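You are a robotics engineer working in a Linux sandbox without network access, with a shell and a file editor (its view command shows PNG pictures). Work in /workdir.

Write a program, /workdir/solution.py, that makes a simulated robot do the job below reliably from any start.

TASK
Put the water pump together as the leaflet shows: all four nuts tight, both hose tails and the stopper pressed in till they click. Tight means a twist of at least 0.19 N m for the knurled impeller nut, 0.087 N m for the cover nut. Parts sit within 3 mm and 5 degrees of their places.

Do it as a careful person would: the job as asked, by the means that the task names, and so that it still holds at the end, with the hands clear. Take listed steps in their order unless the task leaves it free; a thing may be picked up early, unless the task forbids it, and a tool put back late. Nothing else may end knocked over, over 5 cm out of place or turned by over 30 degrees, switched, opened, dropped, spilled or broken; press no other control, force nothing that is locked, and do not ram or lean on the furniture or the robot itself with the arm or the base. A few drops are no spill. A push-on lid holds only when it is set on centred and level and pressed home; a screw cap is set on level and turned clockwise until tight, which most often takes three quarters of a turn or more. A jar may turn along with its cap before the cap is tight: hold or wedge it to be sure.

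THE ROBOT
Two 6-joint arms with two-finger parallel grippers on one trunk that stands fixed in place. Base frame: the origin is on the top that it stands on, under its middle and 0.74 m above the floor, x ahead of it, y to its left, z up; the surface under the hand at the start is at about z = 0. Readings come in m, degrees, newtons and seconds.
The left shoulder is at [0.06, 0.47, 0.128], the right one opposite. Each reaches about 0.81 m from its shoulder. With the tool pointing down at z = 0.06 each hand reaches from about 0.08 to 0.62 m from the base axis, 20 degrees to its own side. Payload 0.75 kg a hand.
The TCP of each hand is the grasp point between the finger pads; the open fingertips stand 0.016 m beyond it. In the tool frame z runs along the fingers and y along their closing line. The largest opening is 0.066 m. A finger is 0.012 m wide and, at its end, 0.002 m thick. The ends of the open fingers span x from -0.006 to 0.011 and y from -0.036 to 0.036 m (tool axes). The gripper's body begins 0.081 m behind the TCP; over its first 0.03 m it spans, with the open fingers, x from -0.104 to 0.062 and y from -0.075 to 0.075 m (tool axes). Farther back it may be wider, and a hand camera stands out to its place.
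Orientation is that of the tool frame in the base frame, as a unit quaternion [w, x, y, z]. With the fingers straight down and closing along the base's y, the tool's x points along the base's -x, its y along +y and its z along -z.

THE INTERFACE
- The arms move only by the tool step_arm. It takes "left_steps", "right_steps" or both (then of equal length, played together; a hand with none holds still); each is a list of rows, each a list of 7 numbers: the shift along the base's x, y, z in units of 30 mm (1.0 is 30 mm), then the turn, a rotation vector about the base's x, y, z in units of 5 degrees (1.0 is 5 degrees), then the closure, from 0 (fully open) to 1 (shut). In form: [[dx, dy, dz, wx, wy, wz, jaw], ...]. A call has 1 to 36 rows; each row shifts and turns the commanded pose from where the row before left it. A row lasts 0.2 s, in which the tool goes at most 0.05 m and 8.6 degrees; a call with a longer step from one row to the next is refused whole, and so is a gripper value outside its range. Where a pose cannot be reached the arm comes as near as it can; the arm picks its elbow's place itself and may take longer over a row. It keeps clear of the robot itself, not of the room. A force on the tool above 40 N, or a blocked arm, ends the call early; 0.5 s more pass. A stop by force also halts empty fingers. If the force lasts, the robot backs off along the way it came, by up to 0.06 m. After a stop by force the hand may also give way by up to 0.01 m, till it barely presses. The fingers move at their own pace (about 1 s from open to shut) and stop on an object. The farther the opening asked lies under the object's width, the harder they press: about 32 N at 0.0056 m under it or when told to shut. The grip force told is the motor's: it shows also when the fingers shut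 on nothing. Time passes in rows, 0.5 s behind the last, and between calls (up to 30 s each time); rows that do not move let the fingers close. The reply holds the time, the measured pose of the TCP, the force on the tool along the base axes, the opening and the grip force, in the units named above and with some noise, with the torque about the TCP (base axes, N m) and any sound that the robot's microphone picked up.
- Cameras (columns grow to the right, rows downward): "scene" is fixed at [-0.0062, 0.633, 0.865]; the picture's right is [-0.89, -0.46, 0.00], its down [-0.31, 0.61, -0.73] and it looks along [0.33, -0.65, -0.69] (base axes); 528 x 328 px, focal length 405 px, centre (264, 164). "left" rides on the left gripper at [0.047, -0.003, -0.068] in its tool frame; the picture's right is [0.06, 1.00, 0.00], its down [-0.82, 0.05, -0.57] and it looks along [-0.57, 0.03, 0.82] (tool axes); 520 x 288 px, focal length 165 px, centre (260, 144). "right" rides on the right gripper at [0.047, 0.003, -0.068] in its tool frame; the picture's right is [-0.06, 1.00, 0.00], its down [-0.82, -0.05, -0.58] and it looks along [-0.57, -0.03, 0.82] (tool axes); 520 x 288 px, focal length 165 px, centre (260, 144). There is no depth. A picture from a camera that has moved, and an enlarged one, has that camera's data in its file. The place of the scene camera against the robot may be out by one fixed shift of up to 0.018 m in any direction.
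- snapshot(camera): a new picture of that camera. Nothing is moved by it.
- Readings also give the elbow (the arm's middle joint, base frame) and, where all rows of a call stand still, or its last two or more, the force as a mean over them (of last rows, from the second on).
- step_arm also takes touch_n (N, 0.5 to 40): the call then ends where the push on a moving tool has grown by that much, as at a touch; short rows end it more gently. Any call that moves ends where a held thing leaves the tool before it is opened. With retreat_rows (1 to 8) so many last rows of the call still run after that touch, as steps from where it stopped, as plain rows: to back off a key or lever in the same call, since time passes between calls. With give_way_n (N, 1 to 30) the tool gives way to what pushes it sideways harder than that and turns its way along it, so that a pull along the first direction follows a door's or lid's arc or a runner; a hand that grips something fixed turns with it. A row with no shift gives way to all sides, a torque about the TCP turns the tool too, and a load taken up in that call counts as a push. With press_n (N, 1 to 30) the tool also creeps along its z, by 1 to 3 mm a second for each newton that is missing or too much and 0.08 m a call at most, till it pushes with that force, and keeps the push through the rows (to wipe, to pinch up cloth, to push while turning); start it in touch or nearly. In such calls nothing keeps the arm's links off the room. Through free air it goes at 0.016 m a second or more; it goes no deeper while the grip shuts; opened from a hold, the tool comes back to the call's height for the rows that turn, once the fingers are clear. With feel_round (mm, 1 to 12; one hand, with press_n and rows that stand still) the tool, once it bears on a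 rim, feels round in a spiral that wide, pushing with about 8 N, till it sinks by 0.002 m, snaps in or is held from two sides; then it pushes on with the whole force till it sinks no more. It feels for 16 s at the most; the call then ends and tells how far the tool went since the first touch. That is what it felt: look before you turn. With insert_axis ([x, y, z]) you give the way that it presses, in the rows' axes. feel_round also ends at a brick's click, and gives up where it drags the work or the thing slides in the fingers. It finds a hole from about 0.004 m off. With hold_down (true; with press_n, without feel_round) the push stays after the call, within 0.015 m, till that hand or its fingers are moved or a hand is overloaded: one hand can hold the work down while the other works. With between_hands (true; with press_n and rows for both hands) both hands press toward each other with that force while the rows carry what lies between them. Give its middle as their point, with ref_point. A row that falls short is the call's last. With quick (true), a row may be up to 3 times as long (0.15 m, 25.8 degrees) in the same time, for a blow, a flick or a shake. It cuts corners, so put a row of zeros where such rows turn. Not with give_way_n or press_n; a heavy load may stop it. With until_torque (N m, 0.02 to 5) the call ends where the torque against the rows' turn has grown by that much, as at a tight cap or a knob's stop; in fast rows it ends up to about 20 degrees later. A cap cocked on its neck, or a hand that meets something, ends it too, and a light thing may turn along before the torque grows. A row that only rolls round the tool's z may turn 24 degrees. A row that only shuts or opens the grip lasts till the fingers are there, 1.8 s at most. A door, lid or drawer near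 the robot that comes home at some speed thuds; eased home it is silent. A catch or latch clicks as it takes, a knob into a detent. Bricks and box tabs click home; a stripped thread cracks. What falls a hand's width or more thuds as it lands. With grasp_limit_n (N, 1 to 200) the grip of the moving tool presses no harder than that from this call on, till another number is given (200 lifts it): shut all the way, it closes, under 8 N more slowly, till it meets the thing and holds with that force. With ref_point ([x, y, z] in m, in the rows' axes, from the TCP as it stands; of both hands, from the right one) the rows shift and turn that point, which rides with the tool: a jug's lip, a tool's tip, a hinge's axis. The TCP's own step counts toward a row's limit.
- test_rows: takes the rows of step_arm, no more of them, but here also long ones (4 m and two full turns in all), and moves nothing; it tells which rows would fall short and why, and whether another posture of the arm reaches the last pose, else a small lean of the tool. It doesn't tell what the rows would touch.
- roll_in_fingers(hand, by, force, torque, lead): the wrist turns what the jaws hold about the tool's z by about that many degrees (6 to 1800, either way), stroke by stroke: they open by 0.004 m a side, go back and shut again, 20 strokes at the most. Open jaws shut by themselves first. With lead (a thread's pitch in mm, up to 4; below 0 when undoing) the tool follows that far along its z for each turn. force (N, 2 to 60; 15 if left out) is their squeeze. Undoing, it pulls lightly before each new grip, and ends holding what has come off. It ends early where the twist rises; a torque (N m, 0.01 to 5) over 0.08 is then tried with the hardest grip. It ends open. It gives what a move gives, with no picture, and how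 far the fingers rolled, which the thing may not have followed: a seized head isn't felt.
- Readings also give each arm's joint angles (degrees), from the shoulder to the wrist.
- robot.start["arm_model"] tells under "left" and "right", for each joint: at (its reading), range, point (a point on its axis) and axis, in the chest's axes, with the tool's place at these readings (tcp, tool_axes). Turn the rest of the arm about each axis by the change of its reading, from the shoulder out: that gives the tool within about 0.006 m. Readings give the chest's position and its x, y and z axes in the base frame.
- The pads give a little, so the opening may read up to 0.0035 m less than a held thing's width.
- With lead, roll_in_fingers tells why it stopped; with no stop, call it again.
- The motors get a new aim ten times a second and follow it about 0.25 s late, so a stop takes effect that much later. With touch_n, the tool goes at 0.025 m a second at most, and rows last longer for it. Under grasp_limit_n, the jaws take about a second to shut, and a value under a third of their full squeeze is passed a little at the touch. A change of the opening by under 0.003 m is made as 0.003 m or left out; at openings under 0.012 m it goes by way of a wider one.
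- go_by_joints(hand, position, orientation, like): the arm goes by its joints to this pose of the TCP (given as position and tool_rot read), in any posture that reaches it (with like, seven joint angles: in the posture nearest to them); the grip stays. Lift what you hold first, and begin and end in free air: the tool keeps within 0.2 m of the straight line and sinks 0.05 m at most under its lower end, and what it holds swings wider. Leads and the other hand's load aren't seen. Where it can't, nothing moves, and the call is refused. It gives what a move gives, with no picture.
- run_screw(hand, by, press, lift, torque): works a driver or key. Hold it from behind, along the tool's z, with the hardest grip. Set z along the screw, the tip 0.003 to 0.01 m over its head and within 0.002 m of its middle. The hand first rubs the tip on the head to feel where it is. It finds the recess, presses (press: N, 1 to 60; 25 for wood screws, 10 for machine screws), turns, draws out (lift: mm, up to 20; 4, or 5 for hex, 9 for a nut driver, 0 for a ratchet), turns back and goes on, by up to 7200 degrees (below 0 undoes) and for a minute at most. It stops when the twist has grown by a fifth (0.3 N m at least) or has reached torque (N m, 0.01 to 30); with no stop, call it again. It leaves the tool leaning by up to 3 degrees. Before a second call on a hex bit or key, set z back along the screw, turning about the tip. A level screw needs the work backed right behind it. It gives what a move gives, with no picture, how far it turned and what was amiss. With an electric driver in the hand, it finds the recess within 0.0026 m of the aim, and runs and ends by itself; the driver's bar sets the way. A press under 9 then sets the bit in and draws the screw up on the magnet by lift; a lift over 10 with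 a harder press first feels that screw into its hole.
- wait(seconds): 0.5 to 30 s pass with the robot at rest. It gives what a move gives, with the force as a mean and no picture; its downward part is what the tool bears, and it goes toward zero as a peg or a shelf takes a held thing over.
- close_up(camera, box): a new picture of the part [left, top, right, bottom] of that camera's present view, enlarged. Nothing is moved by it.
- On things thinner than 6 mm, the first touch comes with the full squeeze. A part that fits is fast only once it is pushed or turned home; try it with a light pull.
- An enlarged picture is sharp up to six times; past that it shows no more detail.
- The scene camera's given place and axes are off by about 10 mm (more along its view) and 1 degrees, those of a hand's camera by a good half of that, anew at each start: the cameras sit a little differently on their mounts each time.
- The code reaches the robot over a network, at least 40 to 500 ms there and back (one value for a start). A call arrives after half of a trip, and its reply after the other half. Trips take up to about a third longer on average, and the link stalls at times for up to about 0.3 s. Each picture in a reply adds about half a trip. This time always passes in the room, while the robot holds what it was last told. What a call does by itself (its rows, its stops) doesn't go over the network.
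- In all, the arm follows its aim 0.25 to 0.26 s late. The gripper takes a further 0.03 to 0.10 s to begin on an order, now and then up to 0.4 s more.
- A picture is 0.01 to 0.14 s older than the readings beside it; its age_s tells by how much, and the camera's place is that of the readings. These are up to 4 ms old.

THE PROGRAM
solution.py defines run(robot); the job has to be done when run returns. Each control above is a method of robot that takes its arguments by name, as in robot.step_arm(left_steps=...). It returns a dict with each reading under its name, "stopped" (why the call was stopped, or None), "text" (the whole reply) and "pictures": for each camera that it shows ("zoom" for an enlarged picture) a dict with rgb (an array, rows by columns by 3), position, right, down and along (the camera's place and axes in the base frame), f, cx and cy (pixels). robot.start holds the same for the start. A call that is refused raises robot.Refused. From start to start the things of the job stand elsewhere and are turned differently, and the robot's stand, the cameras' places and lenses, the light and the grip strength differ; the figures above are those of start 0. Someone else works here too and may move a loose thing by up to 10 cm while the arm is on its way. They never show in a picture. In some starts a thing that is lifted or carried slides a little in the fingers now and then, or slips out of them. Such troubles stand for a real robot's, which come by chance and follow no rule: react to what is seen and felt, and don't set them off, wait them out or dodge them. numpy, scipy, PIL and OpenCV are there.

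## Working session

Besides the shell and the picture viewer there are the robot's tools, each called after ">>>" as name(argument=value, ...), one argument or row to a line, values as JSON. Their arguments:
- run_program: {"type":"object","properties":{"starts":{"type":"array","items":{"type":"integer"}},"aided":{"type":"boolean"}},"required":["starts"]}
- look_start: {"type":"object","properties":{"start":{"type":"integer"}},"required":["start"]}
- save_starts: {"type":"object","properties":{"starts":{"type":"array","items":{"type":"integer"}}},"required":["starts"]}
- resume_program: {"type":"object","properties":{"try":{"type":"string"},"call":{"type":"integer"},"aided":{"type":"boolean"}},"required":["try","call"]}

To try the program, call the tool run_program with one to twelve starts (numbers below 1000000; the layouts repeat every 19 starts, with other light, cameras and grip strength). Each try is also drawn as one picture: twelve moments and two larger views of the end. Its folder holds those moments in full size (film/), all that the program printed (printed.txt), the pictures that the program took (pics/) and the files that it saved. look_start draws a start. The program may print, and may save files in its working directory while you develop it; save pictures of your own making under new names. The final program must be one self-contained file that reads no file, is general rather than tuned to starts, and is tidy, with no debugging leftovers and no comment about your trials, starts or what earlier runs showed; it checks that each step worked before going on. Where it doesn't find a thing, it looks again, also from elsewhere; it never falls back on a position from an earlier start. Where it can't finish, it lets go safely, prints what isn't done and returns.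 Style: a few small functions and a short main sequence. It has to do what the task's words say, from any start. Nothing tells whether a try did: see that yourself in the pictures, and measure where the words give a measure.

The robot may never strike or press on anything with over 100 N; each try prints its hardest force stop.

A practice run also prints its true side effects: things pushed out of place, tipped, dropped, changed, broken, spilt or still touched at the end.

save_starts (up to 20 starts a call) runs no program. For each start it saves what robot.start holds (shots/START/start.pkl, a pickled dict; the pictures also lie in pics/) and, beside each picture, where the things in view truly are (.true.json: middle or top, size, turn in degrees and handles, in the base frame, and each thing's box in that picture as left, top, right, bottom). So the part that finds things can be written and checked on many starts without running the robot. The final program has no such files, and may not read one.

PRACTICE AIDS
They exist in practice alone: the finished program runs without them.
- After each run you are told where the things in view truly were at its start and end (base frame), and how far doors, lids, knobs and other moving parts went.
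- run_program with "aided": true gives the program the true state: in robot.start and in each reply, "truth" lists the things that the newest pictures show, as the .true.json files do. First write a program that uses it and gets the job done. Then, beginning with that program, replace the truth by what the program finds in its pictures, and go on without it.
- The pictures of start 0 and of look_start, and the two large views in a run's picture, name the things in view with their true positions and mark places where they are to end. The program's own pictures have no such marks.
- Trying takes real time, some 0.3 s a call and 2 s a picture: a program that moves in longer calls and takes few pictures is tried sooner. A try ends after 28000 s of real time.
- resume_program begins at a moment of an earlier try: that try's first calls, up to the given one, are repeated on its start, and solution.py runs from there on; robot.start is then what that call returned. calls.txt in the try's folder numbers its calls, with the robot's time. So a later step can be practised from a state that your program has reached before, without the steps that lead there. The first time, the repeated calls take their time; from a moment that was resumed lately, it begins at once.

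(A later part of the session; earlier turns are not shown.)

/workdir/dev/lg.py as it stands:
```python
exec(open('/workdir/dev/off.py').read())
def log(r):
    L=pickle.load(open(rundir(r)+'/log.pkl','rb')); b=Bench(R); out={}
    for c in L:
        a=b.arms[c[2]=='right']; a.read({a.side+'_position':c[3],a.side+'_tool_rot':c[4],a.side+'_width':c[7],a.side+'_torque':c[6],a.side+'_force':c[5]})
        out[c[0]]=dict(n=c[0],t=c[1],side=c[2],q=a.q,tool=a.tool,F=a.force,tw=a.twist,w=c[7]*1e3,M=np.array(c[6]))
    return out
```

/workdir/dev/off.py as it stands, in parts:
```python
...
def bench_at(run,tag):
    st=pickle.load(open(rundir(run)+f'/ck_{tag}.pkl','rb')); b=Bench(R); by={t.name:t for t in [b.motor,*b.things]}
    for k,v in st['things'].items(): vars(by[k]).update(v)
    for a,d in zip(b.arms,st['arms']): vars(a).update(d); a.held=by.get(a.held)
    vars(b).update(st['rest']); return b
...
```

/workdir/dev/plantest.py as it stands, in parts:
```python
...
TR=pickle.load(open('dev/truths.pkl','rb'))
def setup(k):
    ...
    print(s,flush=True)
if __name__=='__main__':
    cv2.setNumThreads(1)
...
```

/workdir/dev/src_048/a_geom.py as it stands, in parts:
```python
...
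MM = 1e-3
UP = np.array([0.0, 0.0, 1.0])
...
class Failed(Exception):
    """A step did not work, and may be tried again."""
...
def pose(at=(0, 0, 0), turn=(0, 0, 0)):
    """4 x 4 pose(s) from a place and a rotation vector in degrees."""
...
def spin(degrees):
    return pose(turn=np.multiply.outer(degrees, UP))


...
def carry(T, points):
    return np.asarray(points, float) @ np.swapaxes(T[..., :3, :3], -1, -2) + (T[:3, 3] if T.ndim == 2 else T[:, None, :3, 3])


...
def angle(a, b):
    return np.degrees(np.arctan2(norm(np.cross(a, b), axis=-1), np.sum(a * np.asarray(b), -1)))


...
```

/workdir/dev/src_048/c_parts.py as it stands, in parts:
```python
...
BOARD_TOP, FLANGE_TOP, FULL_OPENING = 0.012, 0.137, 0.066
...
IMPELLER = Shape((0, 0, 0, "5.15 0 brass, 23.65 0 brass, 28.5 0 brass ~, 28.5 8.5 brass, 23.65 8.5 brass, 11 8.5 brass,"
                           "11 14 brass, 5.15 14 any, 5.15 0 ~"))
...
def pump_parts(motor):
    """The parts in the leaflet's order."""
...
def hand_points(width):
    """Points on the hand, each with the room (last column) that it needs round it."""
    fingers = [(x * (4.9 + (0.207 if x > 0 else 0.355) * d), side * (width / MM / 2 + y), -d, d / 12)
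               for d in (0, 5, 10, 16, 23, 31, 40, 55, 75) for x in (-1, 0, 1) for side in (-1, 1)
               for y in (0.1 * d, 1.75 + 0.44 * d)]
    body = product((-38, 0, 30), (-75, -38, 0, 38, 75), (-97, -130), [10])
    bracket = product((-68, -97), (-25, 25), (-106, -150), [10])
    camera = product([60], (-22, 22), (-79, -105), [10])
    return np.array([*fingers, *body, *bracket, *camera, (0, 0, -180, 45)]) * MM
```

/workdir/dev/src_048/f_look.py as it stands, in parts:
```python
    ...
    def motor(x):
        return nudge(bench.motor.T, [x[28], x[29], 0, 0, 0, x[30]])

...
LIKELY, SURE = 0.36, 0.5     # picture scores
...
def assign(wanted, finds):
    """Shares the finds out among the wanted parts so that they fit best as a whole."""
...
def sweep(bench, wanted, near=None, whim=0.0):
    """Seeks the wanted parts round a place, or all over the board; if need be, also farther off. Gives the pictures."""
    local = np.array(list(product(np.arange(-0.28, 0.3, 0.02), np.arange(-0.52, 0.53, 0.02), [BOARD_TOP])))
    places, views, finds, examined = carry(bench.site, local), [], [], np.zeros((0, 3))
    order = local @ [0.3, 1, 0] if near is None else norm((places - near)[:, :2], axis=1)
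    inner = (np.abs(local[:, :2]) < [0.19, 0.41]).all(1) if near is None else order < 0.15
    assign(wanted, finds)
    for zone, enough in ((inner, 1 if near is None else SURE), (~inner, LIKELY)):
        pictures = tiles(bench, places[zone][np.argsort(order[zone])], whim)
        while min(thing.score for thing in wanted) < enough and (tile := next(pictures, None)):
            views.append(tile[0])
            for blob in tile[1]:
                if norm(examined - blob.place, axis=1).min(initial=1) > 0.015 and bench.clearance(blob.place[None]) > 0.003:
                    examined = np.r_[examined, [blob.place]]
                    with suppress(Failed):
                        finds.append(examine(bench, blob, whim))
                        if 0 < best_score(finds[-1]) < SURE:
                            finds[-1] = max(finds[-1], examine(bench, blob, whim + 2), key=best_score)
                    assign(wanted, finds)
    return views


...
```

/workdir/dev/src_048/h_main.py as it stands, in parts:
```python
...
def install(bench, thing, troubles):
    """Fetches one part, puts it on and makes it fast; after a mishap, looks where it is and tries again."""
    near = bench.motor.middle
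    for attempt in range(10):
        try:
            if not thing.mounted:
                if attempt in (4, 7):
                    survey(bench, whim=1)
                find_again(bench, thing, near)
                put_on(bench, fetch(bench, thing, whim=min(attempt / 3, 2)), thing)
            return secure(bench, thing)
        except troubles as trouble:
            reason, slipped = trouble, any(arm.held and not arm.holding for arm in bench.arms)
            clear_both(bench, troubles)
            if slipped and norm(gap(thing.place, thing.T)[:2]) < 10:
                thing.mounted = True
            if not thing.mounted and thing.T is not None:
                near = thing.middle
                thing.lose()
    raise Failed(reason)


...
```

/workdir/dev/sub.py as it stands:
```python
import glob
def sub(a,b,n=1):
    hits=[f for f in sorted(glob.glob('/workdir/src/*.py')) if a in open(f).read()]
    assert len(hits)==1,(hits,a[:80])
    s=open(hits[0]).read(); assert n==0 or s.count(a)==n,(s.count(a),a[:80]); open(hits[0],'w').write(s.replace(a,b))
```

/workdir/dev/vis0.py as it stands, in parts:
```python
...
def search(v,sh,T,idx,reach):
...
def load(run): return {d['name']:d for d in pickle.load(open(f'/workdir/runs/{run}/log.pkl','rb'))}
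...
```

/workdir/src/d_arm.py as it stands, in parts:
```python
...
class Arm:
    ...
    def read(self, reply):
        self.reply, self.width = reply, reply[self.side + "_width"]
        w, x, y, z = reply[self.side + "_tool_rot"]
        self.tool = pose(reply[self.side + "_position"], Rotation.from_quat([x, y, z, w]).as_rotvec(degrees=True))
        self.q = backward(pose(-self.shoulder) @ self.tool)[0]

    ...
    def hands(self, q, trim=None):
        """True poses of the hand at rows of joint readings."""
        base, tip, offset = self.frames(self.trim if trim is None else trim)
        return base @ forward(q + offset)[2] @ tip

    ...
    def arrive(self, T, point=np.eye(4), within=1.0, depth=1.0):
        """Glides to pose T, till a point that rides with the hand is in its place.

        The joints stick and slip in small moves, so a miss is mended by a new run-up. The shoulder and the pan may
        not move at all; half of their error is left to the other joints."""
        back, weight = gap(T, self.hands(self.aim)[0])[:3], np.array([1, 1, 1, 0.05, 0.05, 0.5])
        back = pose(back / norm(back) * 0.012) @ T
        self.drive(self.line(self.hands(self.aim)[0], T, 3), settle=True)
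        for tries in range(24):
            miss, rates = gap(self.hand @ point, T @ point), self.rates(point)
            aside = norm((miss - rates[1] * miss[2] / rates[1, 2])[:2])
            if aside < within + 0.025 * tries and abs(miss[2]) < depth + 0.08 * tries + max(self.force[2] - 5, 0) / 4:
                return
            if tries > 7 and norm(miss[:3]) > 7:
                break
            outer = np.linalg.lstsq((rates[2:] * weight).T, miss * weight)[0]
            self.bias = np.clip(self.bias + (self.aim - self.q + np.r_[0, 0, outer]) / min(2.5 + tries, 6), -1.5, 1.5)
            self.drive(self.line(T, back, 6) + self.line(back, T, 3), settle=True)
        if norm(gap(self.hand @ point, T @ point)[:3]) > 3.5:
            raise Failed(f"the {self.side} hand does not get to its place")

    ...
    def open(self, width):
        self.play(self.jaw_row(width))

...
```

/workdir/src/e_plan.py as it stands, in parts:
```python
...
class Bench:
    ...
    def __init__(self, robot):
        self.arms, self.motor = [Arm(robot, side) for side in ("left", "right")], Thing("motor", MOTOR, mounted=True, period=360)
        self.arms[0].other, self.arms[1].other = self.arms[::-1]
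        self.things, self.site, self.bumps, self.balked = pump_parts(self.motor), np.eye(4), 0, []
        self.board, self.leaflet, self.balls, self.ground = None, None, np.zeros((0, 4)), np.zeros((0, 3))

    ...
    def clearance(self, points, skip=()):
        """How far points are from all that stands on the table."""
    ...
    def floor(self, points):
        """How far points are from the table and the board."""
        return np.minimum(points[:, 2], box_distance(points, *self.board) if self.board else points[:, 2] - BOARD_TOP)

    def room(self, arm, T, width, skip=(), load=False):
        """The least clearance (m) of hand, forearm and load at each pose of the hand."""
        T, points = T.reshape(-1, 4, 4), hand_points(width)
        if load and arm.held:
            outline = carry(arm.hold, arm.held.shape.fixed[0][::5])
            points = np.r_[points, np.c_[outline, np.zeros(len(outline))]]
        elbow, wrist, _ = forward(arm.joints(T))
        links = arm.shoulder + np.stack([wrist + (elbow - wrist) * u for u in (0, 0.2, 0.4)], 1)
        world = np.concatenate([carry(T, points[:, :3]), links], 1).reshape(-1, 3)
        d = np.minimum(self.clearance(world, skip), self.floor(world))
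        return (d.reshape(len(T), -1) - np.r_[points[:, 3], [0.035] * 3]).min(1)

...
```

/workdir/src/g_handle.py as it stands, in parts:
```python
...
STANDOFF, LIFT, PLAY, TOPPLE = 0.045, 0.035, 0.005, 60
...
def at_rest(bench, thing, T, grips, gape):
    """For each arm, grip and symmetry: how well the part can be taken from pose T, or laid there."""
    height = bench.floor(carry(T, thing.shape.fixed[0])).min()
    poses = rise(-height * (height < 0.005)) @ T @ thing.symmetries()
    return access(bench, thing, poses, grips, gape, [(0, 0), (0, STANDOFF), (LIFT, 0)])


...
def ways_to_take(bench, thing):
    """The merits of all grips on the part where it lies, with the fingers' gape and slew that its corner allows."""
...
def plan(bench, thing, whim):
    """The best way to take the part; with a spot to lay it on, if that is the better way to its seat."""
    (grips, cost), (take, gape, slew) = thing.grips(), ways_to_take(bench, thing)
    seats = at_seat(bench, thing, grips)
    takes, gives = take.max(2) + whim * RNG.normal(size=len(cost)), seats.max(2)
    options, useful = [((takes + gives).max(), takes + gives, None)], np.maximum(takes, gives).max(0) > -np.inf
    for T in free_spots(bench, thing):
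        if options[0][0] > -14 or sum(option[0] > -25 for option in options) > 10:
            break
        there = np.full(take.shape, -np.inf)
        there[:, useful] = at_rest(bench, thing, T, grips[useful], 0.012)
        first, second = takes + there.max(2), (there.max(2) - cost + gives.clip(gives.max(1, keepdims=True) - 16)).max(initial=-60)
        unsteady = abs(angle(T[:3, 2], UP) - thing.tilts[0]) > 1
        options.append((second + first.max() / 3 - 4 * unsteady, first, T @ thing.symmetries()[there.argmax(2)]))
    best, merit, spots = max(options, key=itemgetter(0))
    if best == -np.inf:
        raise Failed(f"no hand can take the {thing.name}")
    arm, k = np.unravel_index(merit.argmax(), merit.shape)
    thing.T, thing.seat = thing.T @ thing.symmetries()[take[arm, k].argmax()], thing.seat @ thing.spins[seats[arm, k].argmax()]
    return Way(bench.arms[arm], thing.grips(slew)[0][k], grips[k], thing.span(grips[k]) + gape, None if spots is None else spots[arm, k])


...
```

```bash
cd /workdir && cat > /tmp/t13.py <<'E'
exec(open('/workdir/dev/lg.py').read())
rows=[]
for d in sorted(glob.glob('/workdir/runs/04[78]_*')):
    run=d.split('/')[-1]
    try: L=log(run); tr=open(d+'/trace.txt').read().split('\n')
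    except: continue
    for l in tr:
        w=l.split()
        if len(w)>2 and w[1]=='CK' and w[2]!='cal': tag=w[2]; b=None
        if len(w)>2 and w[1]=='shut':
            b=b or bench_at(run,tag); c=L.get(int(w[0])-1); arm=b.arms[c['side']=='right']; T=arm.hands(c['q'])[0]
            P=hand_points(c['w']*MM); W=carry(T,P[:,:3]); f=b.floor(W); cl=b.clearance(W,[b.things[int(tag)]]); i=108+f[108:].argmin()
            rows.append((f[i]*1e3,cl[108:].min()*1e3,f[:108].min()*1e3,P[i,0]*1e3,c['F'][2],norm(c['M'][:2]),run[-3:],w[0],tag))
rows.sort()
print(len(rows))
for r in rows:
    if r[0]<22 or r[5]>0.9 or r[4]>12: print('floor %.0f clear %.0f fing %.1f x %.0f Fz %.0f M %.1f'%r[:6],*r[6:])
E
OMP_NUM_THREADS=1 python3 /tmp/t13.py
```

```text
449
floor 6 clear 43 fing 4.2 x 60 Fz -1 M 0.3 t94 377 3
floor 8 clear 67 fing 0.8 x -97 Fz -2 M 0.0 t98 952 9
floor 9 clear 18 fing 0.9 x -97 Fz -2 M 0.2 t87 655 6
floor 9 clear 19 fing 0.2 x -97 Fz -0 M 0.1 104 1194 8
floor 9 clear 19 fing 0.7 x -97 Fz 1 M 0.1 t93 854 8
floor 9 clear 46 fing 1.4 x -97 Fz -2 M 0.2 t87 530 0
floor 9 clear 22 fing 1.5 x -97 Fz -2 M 0.1 t91 1140 11
floor 9 clear 33 fing 1.4 x -97 Fz -0 M 0.1 t87 349 0
floor 10 clear 27 fing 2.1 x -97 Fz 1 M 0.3 102 483 2
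floor 10 clear 22 fing 2.2 x -97 Fz 0 M 0.0 t87 1248 9
floor 10 clear 68 fing 1.0 x -97 Fz 10 M 0.3 t99 992 8
floor 10 clear 16 fing 1.0 x -97 Fz 5 M 0.2 101 733 6
floor 10 clear 31 fing 2.7 x -97 Fz -1 M 0.2 t87 314 0
floor 10 clear 52 fing 0.6 x -97 Fz 3 M 0.1 t96 946 8
floor 10 clear 14 fing 0.6 x -97 Fz 3 M 0.2 102 457 2
floor 11 clear 11 fing 2.5 x 60 Fz 0 M 0.3 t87 622 6
floor 11 clear 16 fing 1.9 x -97 Fz -3 M 0.1 102 286 1
floor 11 clear 37 fing 3.2 x -97 Fz -2 M 0.2 t93 1041 10
floor 11 clear 26 fing 2.8 x -97 Fz -0 M 0.2 t94 1092 9
floor 12 clear 37 fing 3.6 x -97 Fz -3 M 0.1 t93 1302 10
floor 12 clear 50 fing 4.2 x -97 Fz -3 M 0.2 102 1406 12
floor 12 clear 14 fing 4.0 x -97 Fz -2 M 0.3 t87 1369 11
floor 12 clear 11 fing 1.9 x -97 Fz -0 M 0.1 t95 676 6
floor 12 clear 59 fing 3.9 x -97 Fz -2 M 0.1 t87 1067 10
floor 13 clear 70 fing 3.8 x -97 Fz -2 M 0.2 t97 1507 12
floor 14 clear 14 fing 6.3 x -97 Fz -2 M 0.2 t86 1390 10
floor 14 clear 43 fing 5.6 x -97 Fz -2 M 0.2 t93 1111 11
floor 14 clear 15 fing 6.6 x -97 Fz -2 M 0.2 t90 1344 11
floor 15 clear 42 fing 5.3 x -97 Fz -1 M 0.0 t87 1320 10
floor 16 clear 70 fing 1.3 x 60 Fz -0 M 0.1 t86 1239 9
floor 16 clear 28 fing 6.4 x -97 Fz -1 M 0.3 102 1283 10
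floor 16 clear 12 fing 1.1 x 60 Fz -1 M 0.1 t97 1270 9
floor 16 clear 70 fing 7.6 x 60 Fz -2 M 0.1 t92 332 0
floor 16 clear 31 fing 7.0 x -97 Fz -2 M 0.2 t92 2356 11
floor 16 clear 70 fing 0.1 x 60 Fz 1 M 0.1 t91 713 7
floor 16 clear 37 fing 7.1 x -97 Fz -1 M 0.1 t99 1448 11
floor 16 clear 23 fing -0.0 x 60 Fz 1 M 0.1 t99 691 6
floor 17 clear 41 fing 2.3 x 60 Fz -2 M 0.1 t87 648 6
floor 17 clear 31 fing -0.1 x 60 Fz -0 M 0.2 t95 966 8
floor 17 clear 20 fing 0.3 x 60 Fz -0 M 0.2 t87 495 0
floor 17 clear 70 fing 8.3 x -97 Fz -2 M 0.1 t94 1248 11
floor 17 clear 15 fing 0.6 x 60 Fz 2 M 0.2 t95 822 7
floor 17 clear 21 fing 0.1 x 60 Fz 16 M 0.2 t86 725 6
floor 17 clear 24 fing 0.1 x 60 Fz 0 M 0.1 t93 709 7
floor 17 clear 29 fing 0.2 x 60 Fz -1 M 0.1 t84 836 7
floor 17 clear 70 fing 1.1 x 60 Fz -2 M 0.1 t91 997 9
floor 17 clear 12 fing 0.5 x 60 Fz -0 M 0.1 t86 934 7
floor 17 clear 70 fing 0.3 x 60 Fz -1 M 0.1 t87 1108 8
floor 17 clear 33 fing 0.1 x 60 Fz -1 M 0.1 t93 721 6
floor 17 clear 14 fing 1.3 x 60 Fz -1 M 0.1 t92 2438 12
floor 17 clear 42 fing 7.2 x -97 Fz -4 M 0.0 101 420 3
floor 17 clear 30 fing 0.3 x 60 Fz 1 M 0.2 t88 329 0
floor 17 clear 16 fing 0.7 x 60 Fz -0 M 0.0 t97 1134 8
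floor 17 clear 13 fing 0.7 x 60 Fz 18 M 0.5 101 951 7
floor 17 clear 25 fing 0.5 x 60 Fz -1 M 0.2 t93 951 7
floor 17 clear 15 fing 0.6 x 60 Fz 1 M 0.1 t95 744 7
floor 17 clear 39 fing 1.5 x 60 Fz -3 M 0.2 t90 1209 9
floor 17 clear 20 fing 1.4 x 60 Fz -0 M 0.1 101 1284 9
floor 17 clear 22 fing 0.9 x 60 Fz -2 M 0.1 104 1064 7
floor 17 clear 21 fing 0.9 x 60 Fz -2 M 0.2 t95 1091 9
floor 17 clear 30 fing 1.4 x 60 Fz 1 M 0.1 t94 977 8
floor 17 clear 13 fing 2.6 x 60 Fz 2 M 0.1 t95 1144 10
floor 18 clear 43 fing 0.9 x 60 Fz -2 M 0.2 t90 834 6
floor 18 clear 33 fing 0.5 x 60 Fz -1 M 0.2 t92 290 0
floor 18 clear 60 fing 8.1 x -97 Fz 10 M 1.2 t84 1321 11
floor 18 clear 61 fing 0.7 x 60 Fz 5 M 0.2 t95 644 6
floor 18 clear 29 fing 1.3 x 60 Fz -1 M 0.1 t94 616 6
floor 18 clear 23 fing 1.2 x 60 Fz -1 M 0.1 t87 385 0
floor 18 clear 43 fing 5.2 x 60 Fz -1 M 0.2 102 380 1
floor 18 clear 45 fing 1.5 x 60 Fz -2 M 0.1 t97 1024 7
floor 18 clear 21 fing 1.1 x 60 Fz 0 M 0.1 104 947 6
floor 18 clear 43 fing 1.1 x 60 Fz -2 M 0.1 101 1178 8
floor 18 clear 34 fing 1.3 x 60 Fz -0 M 0.2 t93 592 6
floor 18 clear 70 fing 5.4 x -97 Fz -2 M 0.2 t92 2409 12
floor 18 clear 49 fing 2.6 x 60 Fz -2 M 0.2 t87 993 9
floor 18 clear 30 fing 1.7 x 60 Fz -2 M 0.3 t88 368 0
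floor 19 clear 17 fing 2.0 x 60 Fz -0 M 0.1 t86 322 1
floor 19 clear 15 fing 9.9 x 60 Fz 0 M 0.3 t88 418 0
floor 19 clear 26 fing 2.6 x 60 Fz -0 M 0.1 t87 779 7
floor 19 clear 42 fing 2.7 x 60 Fz 1 M 0.1 102 1206 9
floor 19 clear 52 fing 2.9 x 60 Fz -1 M 0.1 104 1379 10
floor 21 clear 36 fing 1.6 x -97 Fz -1 M 0.1 t92 2133 9
floor 21 clear 49 fing 7.3 x 60 Fz -1 M 0.2 t86 343 1
floor 21 clear 32 fing -0.1 x -97 Fz 2 M 0.2 t91 857 8
floor 21 clear 31 fing 4.2 x 60 Fz -2 M 0.1 t98 1017 10
floor 21 clear 70 fing 5.7 x -97 Fz -1 M 0.1 t84 1418 12
floor 21 clear 15 fing 5.3 x 60 Fz -1 M 0.1 t87 278 0
floor 21 clear 54 fing 1.0 x -97 Fz 4 M 0.1 t90 1091 8
floor 21 clear 37 fing 0.7 x -97 Fz 6 M 0.3 102 775 6
floor 73 clear 70 fing 11.3 x 60 Fz 17 M 0.1 t84 630 4
```

```bash
cd /workdir && cat > /tmp/e3.py <<'E'
exec(open('/workdir/dev/sub.py').read())
sub('''    bracket = product((-68, -97), (-25, 25), (-106, -150), [10])''','''    bracket = [(x, y, z, 10) for x, z in ((-68, -106), (-97, -106), (-105, -120), (-112, -137), (-75, -155)) for y in (-25, 0, 25)]''')
sub('[(0, 0), (0, STANDOFF), (LIFT, 0)]','[(0, 0), (0, STANDOFF / 2), (0, STANDOFF), (LIFT, 0)]')
sub('''            if tries > 7 and norm(miss[:3]) > 7:
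                break''','''            if tries > 7 and norm(miss[:3]) > 7 or tries > 1 and norm(miss[:3]) > 3.5 and norm(self.force) > 20:
                break''')
E
python3 /tmp/e3.py; W=150; export W; dev/tr 87 596 660 'come_clear|examine|recognise|arrive' | head -30; echo; dev/tr 99 1060 1300 'come_clear|examine|recognise|arrive|touch' | head -50;  echo; dev/tr 98 835 875 'come_clear|examine|recognise|arrive|touch' | head -20; echo; dev/tr 84 612 622
```

```text
 598 sight l motor 24 0.88 [-1.9 -1.3 -0.5 0 -0.1] 
 599 see_on_seat l cover 0.82 [-0.5 0.9 0.5 -0.2 -0.1] true[3 -5 0] tilt 0/0
 599 CK 6 t 1260.3 real 1370
 599 #### cover nut 1
 599 !! plan Failed('no hand can take the cover nut 1')
 603 sweep [159.4 -1.1 15.1]
 609 plan cover nut 1 0.333 left lean 61/30 tip [0 0 13] open 26 slew RELAY [353.6 460 0]
 609 pick cover nut 1
 615 sight l cover nut 1 24 0.45 [-2.6 0.5 2.5 -16.4 20.1] true[3 -3 -1] tilt 90/89
 616 sight l cover nut 1 72 0.85 [-1.6 -2.6 1.7 -11.5 12.6] true[2 0 0] tilt 90/90
 618 sight l cover nut 1 24 0.80 [0.2 0 -0.1 -11.1 12.4] true[2 0 0] tilt 90/90
 622 shut l 200 9.2
 624 sight l cover nut 1 24 0.43 [1.3 -0.2 1.8 2.3 5.1] true[-5 -6 -1] tilt 90/79
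 625 sight l cover nut 1 72 0.75 [-4.9 -6.3 0.3 -8.4 30.3] true[1 0 2] tilt 90/82
 625 set_down l
 633 touch_down l 3.57 32.3/4 28.8/2 26.5/2 26.5/5 26.1/12
 633 release l
 636 plan cover nut 1 0.333 left lean 44/45 tip [2.8 0 8.2] open 24
 636 pick cover nut 1
 640 sight l cover nut 1 24 0.47 [2.5 2.6 0.4 1 -0.7] true[8 -6 3] tilt 0/0
 642 sight l cover nut 1 24 0.88 [-0.2 -0.3 1.2 0.7 -0.4] true[8 -6 2] tilt 0/0
 648 shut l 200 10.0
 650 sight l cover nut 1 24 0.86 [-0.4 -0.3 0.3 -0.2 -0.1] true[8 -6 1] tilt 0/0
 650 put_on l cover nut 1
 650 line_up l cover nut 1
 654 sight l cover nut 1 24 0.93 [0.8 0.8 0 -0.8 1.2] true[3 -5 1] tilt 1/1
 655 sight l cover 24 0.78 [0.8 0.3 0.2 0 0.2] true[2 -5 0] tilt 0/0
 656 sight l motor 16 0.69 [0.2 0.2 0 0 0] 

1064 tighten r cover nut 3 48
1069 = True 18 14 23 21 1
1070 = True z 222 210 175 175 175 175 175 176 175 176 176 175 175 175 175 174 205
1070 inspect cover nut 3
1073 sight r cover 24 0.79 [0.1 0.4 -0.2 0 0] true[-7 -4 0] tilt 0/0
1074 sight r motor 16 0.77 [0 -0.1 0 0 0] 
1075 see_on_seat r cover nut 3 0.87 [0.3 0.6 -0.6 -0.1 0.3] true[-6 -4 1] tilt 180/0
1075 CK 9 t 2479.2 real 3081
1075 #### stopper
1075 plan stopper 0 right lean 33/60 tip [0 0 23] open 26
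1075 pick stopper
1079 sight r stopper 24 0.92 [0.1 -0.3 -0.3 0.2 0.3] true[-6 -3 0] tilt 90/90
1081 sight r stopper 24 0.89 [-0.3 0.4 0.1 0 0] true[-6 -3 0] tilt 90/90
1085 shut r 200 12.4
1087 sight r stopper 24 0.93 [-0.2 -0.2 0 -0.2 -0.4] true[-6 -2 -1] tilt 90/89
1087 put_on r stopper
1087 line_up r stopper
1091 sight r stopper 24 0.85 [0 0 0 -0.2 0] true[-5 -4 0] tilt 1/0
1092 sight r cover 24 0.89 [-0.4 0 0 0 0.1] true[-6 -4 0] tilt 0/0
1103 probe r stopper [-0.4 -0.1 0] False [0 0.7 -1 -0.6 -0.5] F[-2 -8.4 4.5]
1115 probe r stopper [-1.3 -0.3 0] False [-0.1 2 0 -0.2 -0.7] F[-1.8 -2.7 9]
1128 probe r stopper [0.1 0.4 0] False [0.8 1 -1.3 -1 -0.3] F[-2.7 -7.9 5.9]
1147 probe r stopper [-2.1 -0.6 0] False [0.4 0.6 -0.6 -1 -1.1] F[-2.6 -9.7 8.1]
1158 probe r stopper [1.4 0.4 0] False [2.8 1.4 -1.4 -1.3 -0.5] F[-3 -6.4 5.2]
1159 line_up r stopper
1163 sight r stopper 24 0.66 [-1.7 -0.3 1.4 -1 4.6] true[-7 -4 -1] tilt 15/5
1164 sight r cover 24 0.90 [-0.1 -0.1 0.2 0 0] true[-6 -4 0] tilt 0/0
1176 probe r stopper [-0.1 -0.4 0] False [0.9 0.3 0.2 -0.8 -0.5] F[-2.9 -11.2 4.7]
1188 probe r stopper [-1.3 0.4 0] False [-1.1 1.3 0.5 -1 -0.7] F[-3.8 -9.6 4.7]
1202 probe r stopper [1.3 -0.1 0] False [3.4 1.4 -0.9 -0.9 -0.8] F[-1.7 -7 5.9]
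1209 probe r stopper [-2 -0.5 0] False [-1.2 0.6 0.1 -0.8 -0.6] F[-3.3 -8.5 5.9]
1223 probe r stopper [-2.2 -0.6 0] False [-2.3 0.1 0.4 -1 -0.4] F[-1.1 -5.7 5.3]
1224 line_up r stopper
1227 sight r stopper 24 0.58 [-0.2 -0.3 0.3 -1.1 0.4] true[-8 -4 -1] tilt 13/1
1228 sight r cover 24 0.88 [0.1 0.3 -0.1 0 0] true[-5 -3 0] tilt 0/0
1239 probe r stopper [-0.3 0 0] False [0.7 1.2 0.5 -0.5 -0.9] F[-1.9 -4.5 5.4]
1252 probe r stopper [-1.4 -1.1 0] False [-0.7 -0.3 0.6 -0.7 -0.6] F[-3.1 -12 5.3]
1263 probe r stopper [0.8 0.2 0] False [1.6 0.8 0 -0.6 -0.7] F[-2.8 -7.9 5.4]
1272 probe r stopper [-2.8 -1.6 0] False [-2.6 0.5 0.6 -0.3 -1.2] F[-3.1 -6.9 8.3]
1284 probe r stopper [2.5 -0.5 0] False [3.8 0.8 -0.7 -0.7 -0.7] F[-0.6 -4.2 5.6]
1285 line_up r stopper
1289 sight r stopper 24 0.72 [-4.8 -1.3 -0.4 -2.5 10.5] true[-6 -3 -1] tilt 13/11
1290 sight r cover 24 0.88 [0.2 0.3 0 0 0] true[-5 -3 0] tilt 0/0

 844 sight r cover nut 3 24 0.78 [0 0 -0.1 -0.1 0.1] true[-2 -4 0] tilt 2/1
 844 probe r cover nut 3 [0.2 0.2 0] True [1.2 0.1 -6.1 -1.4 -0.1] F[-3.7 -13 -1.3]
 846 release r
 849 secure cover nut 3
 849 inspect cover nut 3
 854 sight l cover 24 0.80 [0.3 0.1 0.2 0 0.1] true[-2 -4 0] tilt 0/0
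 855 sight l motor 16 0.74 [-0.2 0.2 0 0 0] 
 856 see_on_seat l cover nut 3 0.82 [1.2 -0.9 6.1 -0.1 -0.5] true[-3 -4 0] tilt 0/0
 856 screw cover nut 3
 856 stroke_plan cover nut 3 left lean 15 stroke 48
 859 sight l cover 24 0.84 [-0.2 -0.2 0.2 0 -0.1] true[-2 -4 0] tilt 0/0
 860 sight l motor 16 0.78 [-0.3 -0.6 0 0 0] 
 862 !! see_on_seat Failed('the cover nut 3 is not on the pump')

 612 SKIPPED
 612 come_clear l
 617 !! line Failed('the left arm does not reach')
 617 come_clear r
 619 CK 4 t 1583.5 real 1305
 619 #### gasket
 619 plan gasket 0 left lean 15/15 tip [-40 24.3 -2.7] open 34
 619 pick gasket
```

```bash
cd /workdir && cat > /tmp/t14.py <<'E'
import glob,pickle,re
n=0
for d in sorted(glob.glob('/workdir/runs/04[3-8]_*')):
    try: L=open(d+'/trace.txt').read().split('\n'); C={c[0]:c for c in pickle.load(open(d+'/log.pkl','rb'))}
    except: continue
    out=[]; picks=0; n+=1
    for l in L:
        w=l.split()
        if '####' in l: part=' '.join(w[2:])
        if len(w)>1 and w[1]=='shut': shut=int(w[0]); picks+=1
        if 'left the tool' in l and int(w[0]) in C and shut in C:
            k=int(w[0]); out.append(f"{part}#{picks} +{k-shut} r{re.search(r'row (.*?) ',l).group(1) if 'row' in l else '?'} dz{(C[k][3][2]-C[shut][3][2])*1e3:.0f} dt{C[k][1]-C[shut][1]:.1f}")
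    if out: print(d[-12:],picks,out)
print(n)
E
python3 /tmp/t14.py
```

```text
/044_start39 15 ['impeller nut#4 +104 r2 dz166 dt237.8', 'cover nut 2#14 +1 r1 dz-0 dt1.1']
/044_start40 9 ['cover nut 1#8 +144 r1 dz150 dt338.9']
/044_start41 9 ['cover nut 1#8 +80 r9 dz157 dt200.3']
/044_start45 8 ['cover nut 1#6 +184 r2 dz158 dt314.3', 'cover nut 1#6 +244 r2 dz157 dt397.9']
/044_start48 7 ['impeller nut#4 +1 r8 dz33 dt3.0', 'impeller nut#5 +3 r5 dz72 dt5.1']
/046_start70 2 ['cover#2 +4 r9 dz315 dt17.2']
/047_start87 21 ['ceramic ring#1 +3 r15 dz145 dt6.8']
/047_start93 15 ['impeller nut#4 +99 r11 dz166 dt285.2', 'impeller nut#4 +145 r11 dz168 dt388.7', 'impeller nut#4 +243 r11 dz164 dt612.1', 'impeller nut#4 +268 r11 dz167 dt669.0', 'cover nut 1#7 +108 r2 dz153 dt293.8', 'cover nut 1#7 +141 r2 dz149 dt353.6']
/047_start94 21 ['cover#7 +3 r9 dz106 dt6.6']
048_start101 28 ['gasket#6 +1 r3 dz14 dt1.9']
048_start104 23 ['ceramic ring#3 +1 r3 dz13 dt1.6', 'impeller nut#10 +1 r7 dz38 dt2.4']
/048_start87 16 ['impeller nut#4 +3 r5 dz76 dt5.3']
/048_start89 13 ['cover#6 +1 r7 dz39 dt3.4', 'cover#6 +2 r1 dz240 dt4.7', 'cover#10 +1 r7 dz32 dt2.7']
57
```

```bash
cd /workdir && for r in 046_start70 047_start94; do echo $r; grep -n -A400 "left the tool" runs/$r/trace.txt | grep -E "left the tool|recognise cover |plan cover |SUMMARY|!!" | head -6 | cut -c1-170; done; for f in runs/04[6-8]*/trace.txt; do grep -A300 "DROP cover \[" $f | grep -E "DROP cover \[|recognise cover \[" | head -2 | cut -c1-150; done; echo; for f in runs/04[6-8]*/trace.txt; do grep -h "DROP" $f | sed "s|^|${f:5:12} |" | cut -c1-80; done | wc -l
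```

```text
046_start70
89: 264  STOP step_arm stopped in row 9 (right hand): the held thing left the tool; the commanded pose is now the measured one
91- 264  !! play Failed('the right hand lost its hold or fell short')
118- 505 SUMMARY 4:p1 SKIP 5:!1 ABORT
047_start94
224: 534   STOP step_arm stopped in row 9 (right hand): the held thing left the tool; the commanded pose is now the measured one
225- 534   !! play Failed('the right hand lost its hold or fell short')
230- 546   recognise cover [ 347.1 -227.4] 10827 3 0.81 [ 343.  -220.7   47.4] true[-6  0 -1] tilt 0/0
231- 546 plan cover 0.333 right lean 30/30 tip [ 2.  0. 54.] open 74
254- 587 plan cover nut 1 0 right lean 0/0 tip [-2.  0. 11.] open 24 RELAY [ 295.5 -195.8   17.1]
266- 607 plan cover nut 1 0 right lean 45/45 tip [ 0.  0. 11.] open 24
 640   DROP cover [ 367.4 -286.9  160.4]
 650   recognise cover [ 364.3 -274.7] 9446 3 0.74 [ 371.1 -275.5   45.8] true[-5 -2  0] tilt 0/0
1094   DROP cover [ 300.3 -247.3  174.6]
1105   recognise cover [ 293.7 -241.7] 10589 3 0.83 [ 299.1 -246.9   46.4] true[-5  1  0] tilt 0/0
 718  DROP cover [ 308.6 -166.6   96. ]
 728   recognise cover [ 315.4 -163.8] 11000 3 0.76 [ 318.9 -167.4   52.5] true[-7 -1  1] tilt 7/6
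 816  DROP cover [143.   51.2  92.4]
 828   recognise cover [130.7  61.9] 9074 3 0.76 [133.7  49.5  35.1] true[ 1  0 -1] tilt 0/0

32
```

```bash
cd /workdir && cat > /tmp/e4.py <<'E'
exec(open('/workdir/dev/sub.py').read())
sub('''        self.things, self.site, self.bumps, self.balked = pump_parts(self.motor), np.eye(4), 0, []
''','''        self.things, self.site = pump_parts(self.motor), np.eye(4)
        self.bumps, self.balked, self.daring = 0, [], 0     # poses that failed, and how much of the clearance is waived
''')
sub('d = np.minimum(self.clearance(world, skip), self.floor(world))','d = np.minimum(self.clearance(world, skip) + self.daring, self.floor(world))')
sub('''        raise Failed(f"no hand can take the {thing.name}")''','''        bench.daring += MM
        raise Failed(f"no hand can take the {thing.name}")''')
sub('''    near = bench.motor.middle
''','''    near, bench.daring = bench.motor.middle, 0
''')
sub('''    """Seeks the wanted parts round a place, or all over the board; if need be, also farther off. Gives the pictures."""''',
'''    """Seeks the wanted parts round a place, or else all over the board and, if need be, beyond. Gives the pictures."""''')
sub('''    order = local @ [0.3, 1, 0] if near is None else norm((places - near)[:, :2], axis=1)
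    inner = (np.abs(local[:, :2]) < [0.19, 0.41]).all(1) if near is None else order < 0.15
    assign(wanted, finds)
    for zone, enough in ((inner, 1 if near is None else SURE), (~inner, LIKELY)):
''','''    order = local @ [0.3, 1, 0] if near is None else norm((places - near)[:, :2], axis=1)
    inner = (np.abs(local[:, :2]) < [0.19, 0.41]).all(1)
    assign(wanted, finds)
    for zone, enough in [(inner, 1), (~inner, LIKELY)] if near is None else [(order < 0.15, SURE), (abs(order - 0.2) < 0.05, LIKELY)]:
''')
E
python3 /tmp/e4.py; cat > /tmp/t15.py <<'E'
exec(open('/workdir/dev/off.py').read())
import time
b=bench_at('84','0'); th=b.things[0]
for rep in range(3):
    th.T=pose([.1387,-.012,.003])@pose(turn=[179,0,0])@pose(-th.shape.middle); b.daring=0
    for leg in range(6):
        t=time.time()
        try: w=plan(b,th,0.3)
        except Failed as e: print(e,time.time()-t); continue
        print(w.arm.side,'lean %.0f'%angle((th.T@w.grip)[:3,2],-UP),None if w.spot is None else (w.spot[:3,3],angle(w.spot[:3,2],UP)),'%.1f s'%(time.time()-t))
        if w.spot is None or angle(w.spot[:3,2],UP)<90: break
        th.T=w.spot
E
OMP_NUM_THREADS=1 python3 /tmp/t15.py; time OMP_NUM_THREADS=1 python3 dev/plantest.py
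```

```text
no hand can take the ceramic ring 6.854138612747192
no hand can take the ceramic ring 7.80205512046814
no hand can take the ceramic ring 8.365926504135132
no hand can take the ceramic ring 8.972306251525879
no hand can take the ceramic ring 8.735522747039795
no hand can take the ceramic ring 9.301116943359375
no hand can take the ceramic ring 6.381391763687134
no hand can take the ceramic ring 6.908495903015137
no hand can take the ceramic ring 7.969587564468384
no hand can take the ceramic ring 8.974392175674438
no hand can take the ceramic ring 7.796615839004517
no hand can take the ceramic ring 9.286194801330566
no hand can take the ceramic ring 6.475073575973511
no hand can take the ceramic ring 6.636106014251709
no hand can take the ceramic ring 7.287359952926636
no hand can take the ceramic ring 8.789310455322266
no hand can take the ceramic ring 8.932802200317383
no hand can take the ceramic ring 9.387985706329346
 1 l0/0 | l15/15 | l15/15 | l15/15 | l0/0 | r0/0[0.294 0.415]>15,0>l15/15[0.410 0.426] | r30/60 | r30/60 |  | sr45/45 | El15/0>l45/45 | r30/60 | l30/30 | 
 2 r15/15 | r15/15 | r30/30 | r0/0 | r30/30 | r10/0[0.246 0.357] | r30/60 | l30/60 |  | Er45/15>l30/60 | r20/0>r45/45 | r30/60 | r30/60 | 
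 0 r15/15 | r15/15 | r15/15 | r0/0 | r30/30 | r0/0[0.257 0.360] | l45/45>r0/0(8s) | r45/45 | r0/0>r45/45(9s) | r45/45 | r15/0>r45/45 | l45/45>r15/15 | r15/15 | 
 3 l15/15 | l0/0 | l15/15 | l15/15 | l0/0 | r0/0[0.316 0.413]>14,0>l15/15[0.406 0.426] | l30/60 | l45/45 | r45/45 | r30/60 | l45/45 | l0/0>l45/45 | l15/15 | 
 4 l12/15 | l15/15 | l8/15 | l15/15 | l0/0 | r30/30[0.254 0.456] | l45/45 | r45/45 | r45/45 | r15/15>r45/45 | r0/0>r45/45 | sr21/15>r45/45 | l30/30 | 
 5 l15/15 | l30/30 | l16/30 | l15/15 | l0/0 | r11/0[0.279 0.429]>15,0>l15/15[0.397 0.426] | r30/60 | r30/60 | r45/45 | r45/45 | l30/60 | Esl45/0>l45/45(8s) | l15/15 | 
 6 l15/15 | l15/15 | l4/15 | l45/45>l15/15(16s) | l0/0 | r15/15[0.132 0.449] | l45/45 | r45/45 | r45/45 | r15/15>r45/45 | r33/60 | l15/0>r45/45 | l30/30 | 
 7 l0/0 | l15/15 | l15/15 | r15/15 | l0/0 | r15/15[0.249 0.430] | r30/60 | nr45/45>l15/15(17s) | r45/45 | r45/45 | r15/15>r45/45 | r33/60 | l30/60 | 
 8 l24/30 | l15/15 | l15/15 | l15/15 | l0/0 | r28/30[0.307 0.437] | r45/45 | r45/45 |  | r0/0>r45/45 | r15/0>r45/45 | r45/45 | l15/0>l45/45(14s) | 
 9 l0/0 | l20/15 | l15/15 | l30/30 | l0/0 | r10/0[0.277 0.435]>17,0>l15/15[0.400 0.342] | l45/45 | r45/45>l15/15 | sl45/45 | sl45/45>l30/60 | r30/60 | r30/60 | l15/15 | 
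10 r0/0 | l30/30 | l30/30 | r15/15 | l15/15 | r15/15[0.241 0.426] | l30/60 | l30/60 | r45/45 | r45/45 | r45/45 | Er0/0>r30/60 | l30/30 | 
12 l30/30 | r30/30 | l10/30 | l45/45>r15/15(15s) | l0/0 | r15/15[0.236 0.402] | r30/60 | r45/45 |  | r45/45 | r21/15>r45/45 |  | l30/30 | 
11 r15/15 | l15/15 | l8/15 | r15/15 | l0/0 | r30/30[0.216 0.437] | r45/45 | sr15/0>r45/45(21s) | r15/0>r45/45(19s) | r0/0>r45/45 | r30/60 | r30/60 | l15/15 | 
13 r15/15 | l0/0 | l15/15 | l15/15 | l0/0 | r15/15[0.321 0.445]>13,5>l0/0[0.369 0.413] | r30/60 | r30/60 | r45/45 | r45/45 | Er15/0>r45/45(10s) | r45/45 | l15/15 | 
14 l15/15 | l0/0 | l16/30 | r30/30 | l0/0 | r0/0[0.324 0.452]>13,3>l0/0[0.384 0.413] | l30/60 | l30/60 | l45/45 | r30/60 | l45/45 | l33/60 | l15/15 | 
15 l30/30 | l30/30 | l30/30 | l30/30 | l15/15 | r15/15[0.208 0.423] | r45/45 |  |  | r30/60 | r31/45 | l47/45>r30/60(12s) | r30/30 | 
16 l0/0 | l15/15 | l9/15 | l15/15 | l0/0 | r18/15[0.222 0.402]>15,0>l15/15[0.397 0.426] | l45/45 | r30/60 | r45/45 | r0/0>r45/45 | l15/15>l45/45 | r33/60 | l28/60 | 
17 r15/15 | l8/30 | l15/15 | l15/15 | l0/0 | r30/30[0.190 0.437] | l45/45 | l45/45 | r30/60 | r45/45 | r47/45 | l30/30>l30/60(10s) | r30/30 | 
18 l15/15 | l15/15 | l15/15 | Esl0/15>l60/30(19s) | l0/0 | r30/30[0.269 0.437] | Er0/0>r45/45(14s) | r45/45 |  | r45/45 | r15/15>r45/45 | l30/60 | r30/30 | 
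real	3m49.867s
user	7m1.302s
sys	0m0.561s
```

```bash
cd /workdir && cat > /tmp/t16.py <<'E'
src=open('/workdir/dev/plantest.py').read().split('def job')[0]; exec(src)
im=np.full((620,1100,3),255,np.uint8); im2=im.copy()
col={'pump cover':(200,0,0),'cover nut':(0,0,0),'brass impeller':(0,170,220),'knurled impeller nut':(130,130,130),'priming stopper':(0,220,0),'black hose tail':(120,0,120),'orange hose tail':(0,100,255),'inlet strainer':(255,200,0),'ceramic seal ring':(255,0,255),'sprung shaft seal':(0,0,255),'pump gasket':(100,100,255)}
P=lambda x,y:(int(550-y*1000),int(600-x*1000))
M=[]
for k in range(19):
    m=np.array([t for t in TR[k] if t['name']=='pump motor'][0]['centre']); M.append(m[:2].round(2).tolist())
    L=[t for t in TR[k] if t['name'] in col]; C=np.array([t['centre'][:2] for t in L]); d=cdist(C,C)+np.eye(len(C))
    M[-1].append(round(d.min()*1e3))
    for t in L:
        c=t['centre']; cv2.circle(im,P(c[0],c[1]),4,col[t['name']],-1); cv2.circle(im2,P(c[0]-m[0]+.3,c[1]-m[1]),4,col[t['name']],-1)
cv2.rectangle(im2,P(.17,.35),P(.6,-.35),(0,120,0)); cv2.rectangle(im2,P(.23,.07),P(.37,-.07),(0,0,0)); cv2.circle(im,P(0,0),68,(0,0,0))
for y in(.47,-.47): cv2.circle(im,P(.06,y),108,(0,0,0))
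cv2.imwrite('/tmp/v.png',cv2.resize(np.r_[im[60:],im2[60:520]],None,fx=.8,fy=.8,interpolation=cv2.INTER_AREA)); print(M)
import collections
for n in col: print(n,sorted(int(t['tilt']) for k in range(19) for t in TR[k] if t['name']==n and n!='cover nut'),[int(t['yaw']) for k in range(19) for t in TR[k] if t['name']==n=='pump cover'])
E
python3 /tmp/t16.py
```

```text
[[0.33, -0.15, 48], [0.33, 0.05, 46], [0.33, -0.15, 51], [0.33, 0.05, 44], [0.33, 0.0, 66], [0.33, 0.05, 46], [0.28, 0.0, 57], [0.23, 0.0, 74], [0.28, 0.0, 73], [0.33, 0.15, 41], [0.33, -0.05, 67], [0.28, 0.0, 55], [0.28, -0.05, 96], [0.28, 0.05, 56], [0.28, 0.05, 47], [0.33, -0.05, 64], [0.33, 0.05, 47], [0.28, 0.0, 50], [0.28, 0.0, 36]]
pump cover [0, 0, 0, 0, 0, 0, 0, 0, 0, 0, 0, 0, 0, 0, 10, 10, 11, 11, 12] [-46, 69, 116, 177, -117, 91, -40, -90, 108, 93, -83, 0, -95, -90, 19, -112, -3, 68, -90]
cover nut [] []
brass impeller [0, 0, 0, 0, 0, 0, 0, 0, 0, 0, 0, 0, 19, 19, 20, 20, 22, 23, 24] []
knurled impeller nut [0, 0, 0, 0, 0, 0, 0, 0, 0, 0, 0, 0, 0, 0, 0, 0, 90, 90, 90] []
priming stopper [90, 90, 90, 90, 90, 90, 90, 90, 90, 90, 90, 90, 90, 90, 90, 90, 90, 90, 90] []
black hose tail [70, 76, 90, 90, 90, 90, 90, 90, 90, 90, 90, 90, 90, 90, 90, 90, 90, 90, 90] []
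orange hose tail [90, 90, 90, 90, 90, 90, 90, 90, 90, 90, 90, 90, 90, 90, 90, 90, 90, 90] []
inlet strainer [0, 0, 0, 0, 0, 0, 0, 0, 0, 0, 0, 0, 0, 0, 0, 88, 90, 90, 90] []
ceramic seal ring [0, 0, 0, 0, 0, 0, 0, 0, 0, 0, 0, 0, 0, 0, 0, 0, 0, 27, 52] []
sprung shaft seal [0, 0, 0, 0, 0, 0, 0, 0, 0, 0, 0, 0, 0, 0, 0, 0, 0, 35, 37] []
pump gasket [0, 0, 0, 0, 0, 0, 0, 0, 0, 0, 0, 0, 0, 0, 0, 0, 0, 0, 0] []
```

View /tmp/v.png

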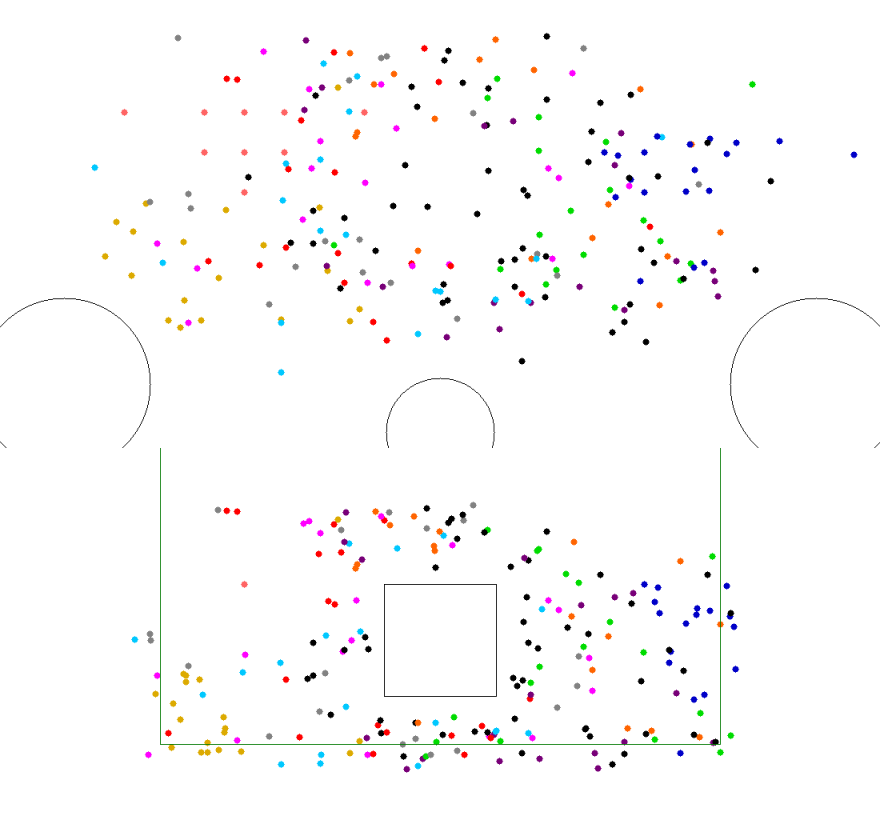

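```bash
cd /workdir && cat > dev/taketest.py <<'E'
src=open('/workdir/dev/plantest.py').read().split('def job')[0]; exec(src)
def cases(k):
    rng=np.random.default_rng(k); b=setup(k)
    small=[t for t in b.things if t.shape.radius<.03 and t.shape is not IMPELLER]
    spots=[t.middle for t in small if t.T is not None]
    for t in small: t.T=None
    for p in spots*3:
        th=small[rng.integers(len(small))]; i=b.things.index(th)
        for t in b.things: t.T=t.place if b.things.index(t)<i else None
        c=p+np.r_[rng.normal(size=2)*.012,0]; rel=c-b.motor.T[:3,3]
        if np.abs(rel[:2]).max()<.07+th.shape.radius+.008: continue
        tilt=90 if th.tilts[0]==90 or (i in(3,12) and rng.random()<.2) else 0
        T=spin(rng.uniform(0,360))@pose(turn=[0,tilt,0])@pose(-th.shape.middle); P=carry(T,th.shape.fixed[0])
        if rel[0]>-.13 and abs(rel[1])<.35: c[2]=BOARD_TOP-P[:,2].min()
        elif abs(rel[1])<.33: c[2]=-P[:,2].min(); c[0]=min(c[0],b.motor.T[0,3]-.1305-P[:,0].max())
        else: continue
        th.T=pose(c)@T
        if b.clearance(carry(th.T,th.shape.fixed[0]),[th]).min()<.008: continue
        yield b,th
def job(k):
    n=0
    for b,th in cases(k):
        n+=1; T=th.T; res=''
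        for d in(0,2,4,7):
            b.daring=d*MM; m=ways_to_take(b,th)[0].max()
            if m>-np.inf: break
        else: d=99
        b.daring=0
        if d: print(k,th.name,'daring',d,'at',(th.middle*1e3).round(),'rel',((th.middle-b.motor.T[:3,3])[:2]*1e3).round(),'axis',T[:3,2].round(1),flush=True)
    return n
if __name__=='__main__':
    cv2.setNumThreads(1)
    from multiprocessing import Pool
    print(sum(Pool(2).map(job,range(19),1)))
E
time OMP_NUM_THREADS=1 python3 dev/taketest.py
```

```text
5 cover nut 1 daring 99 at [191.  21.   5.] rel [-139.  -29.] axis [ 0.4 -0.9  0. ]
11 ceramic ring daring 2 at [169.   4.  16.] rel [-111.    4.] axis [0. 0. 1.]
18 cover nut 2 daring 7 at [140. -21.   5.] rel [-140.  -21.] axis [-0.5 -0.9  0. ]
484
real	1m13.089s
user	2m17.540s
sys	0m0.579s
```

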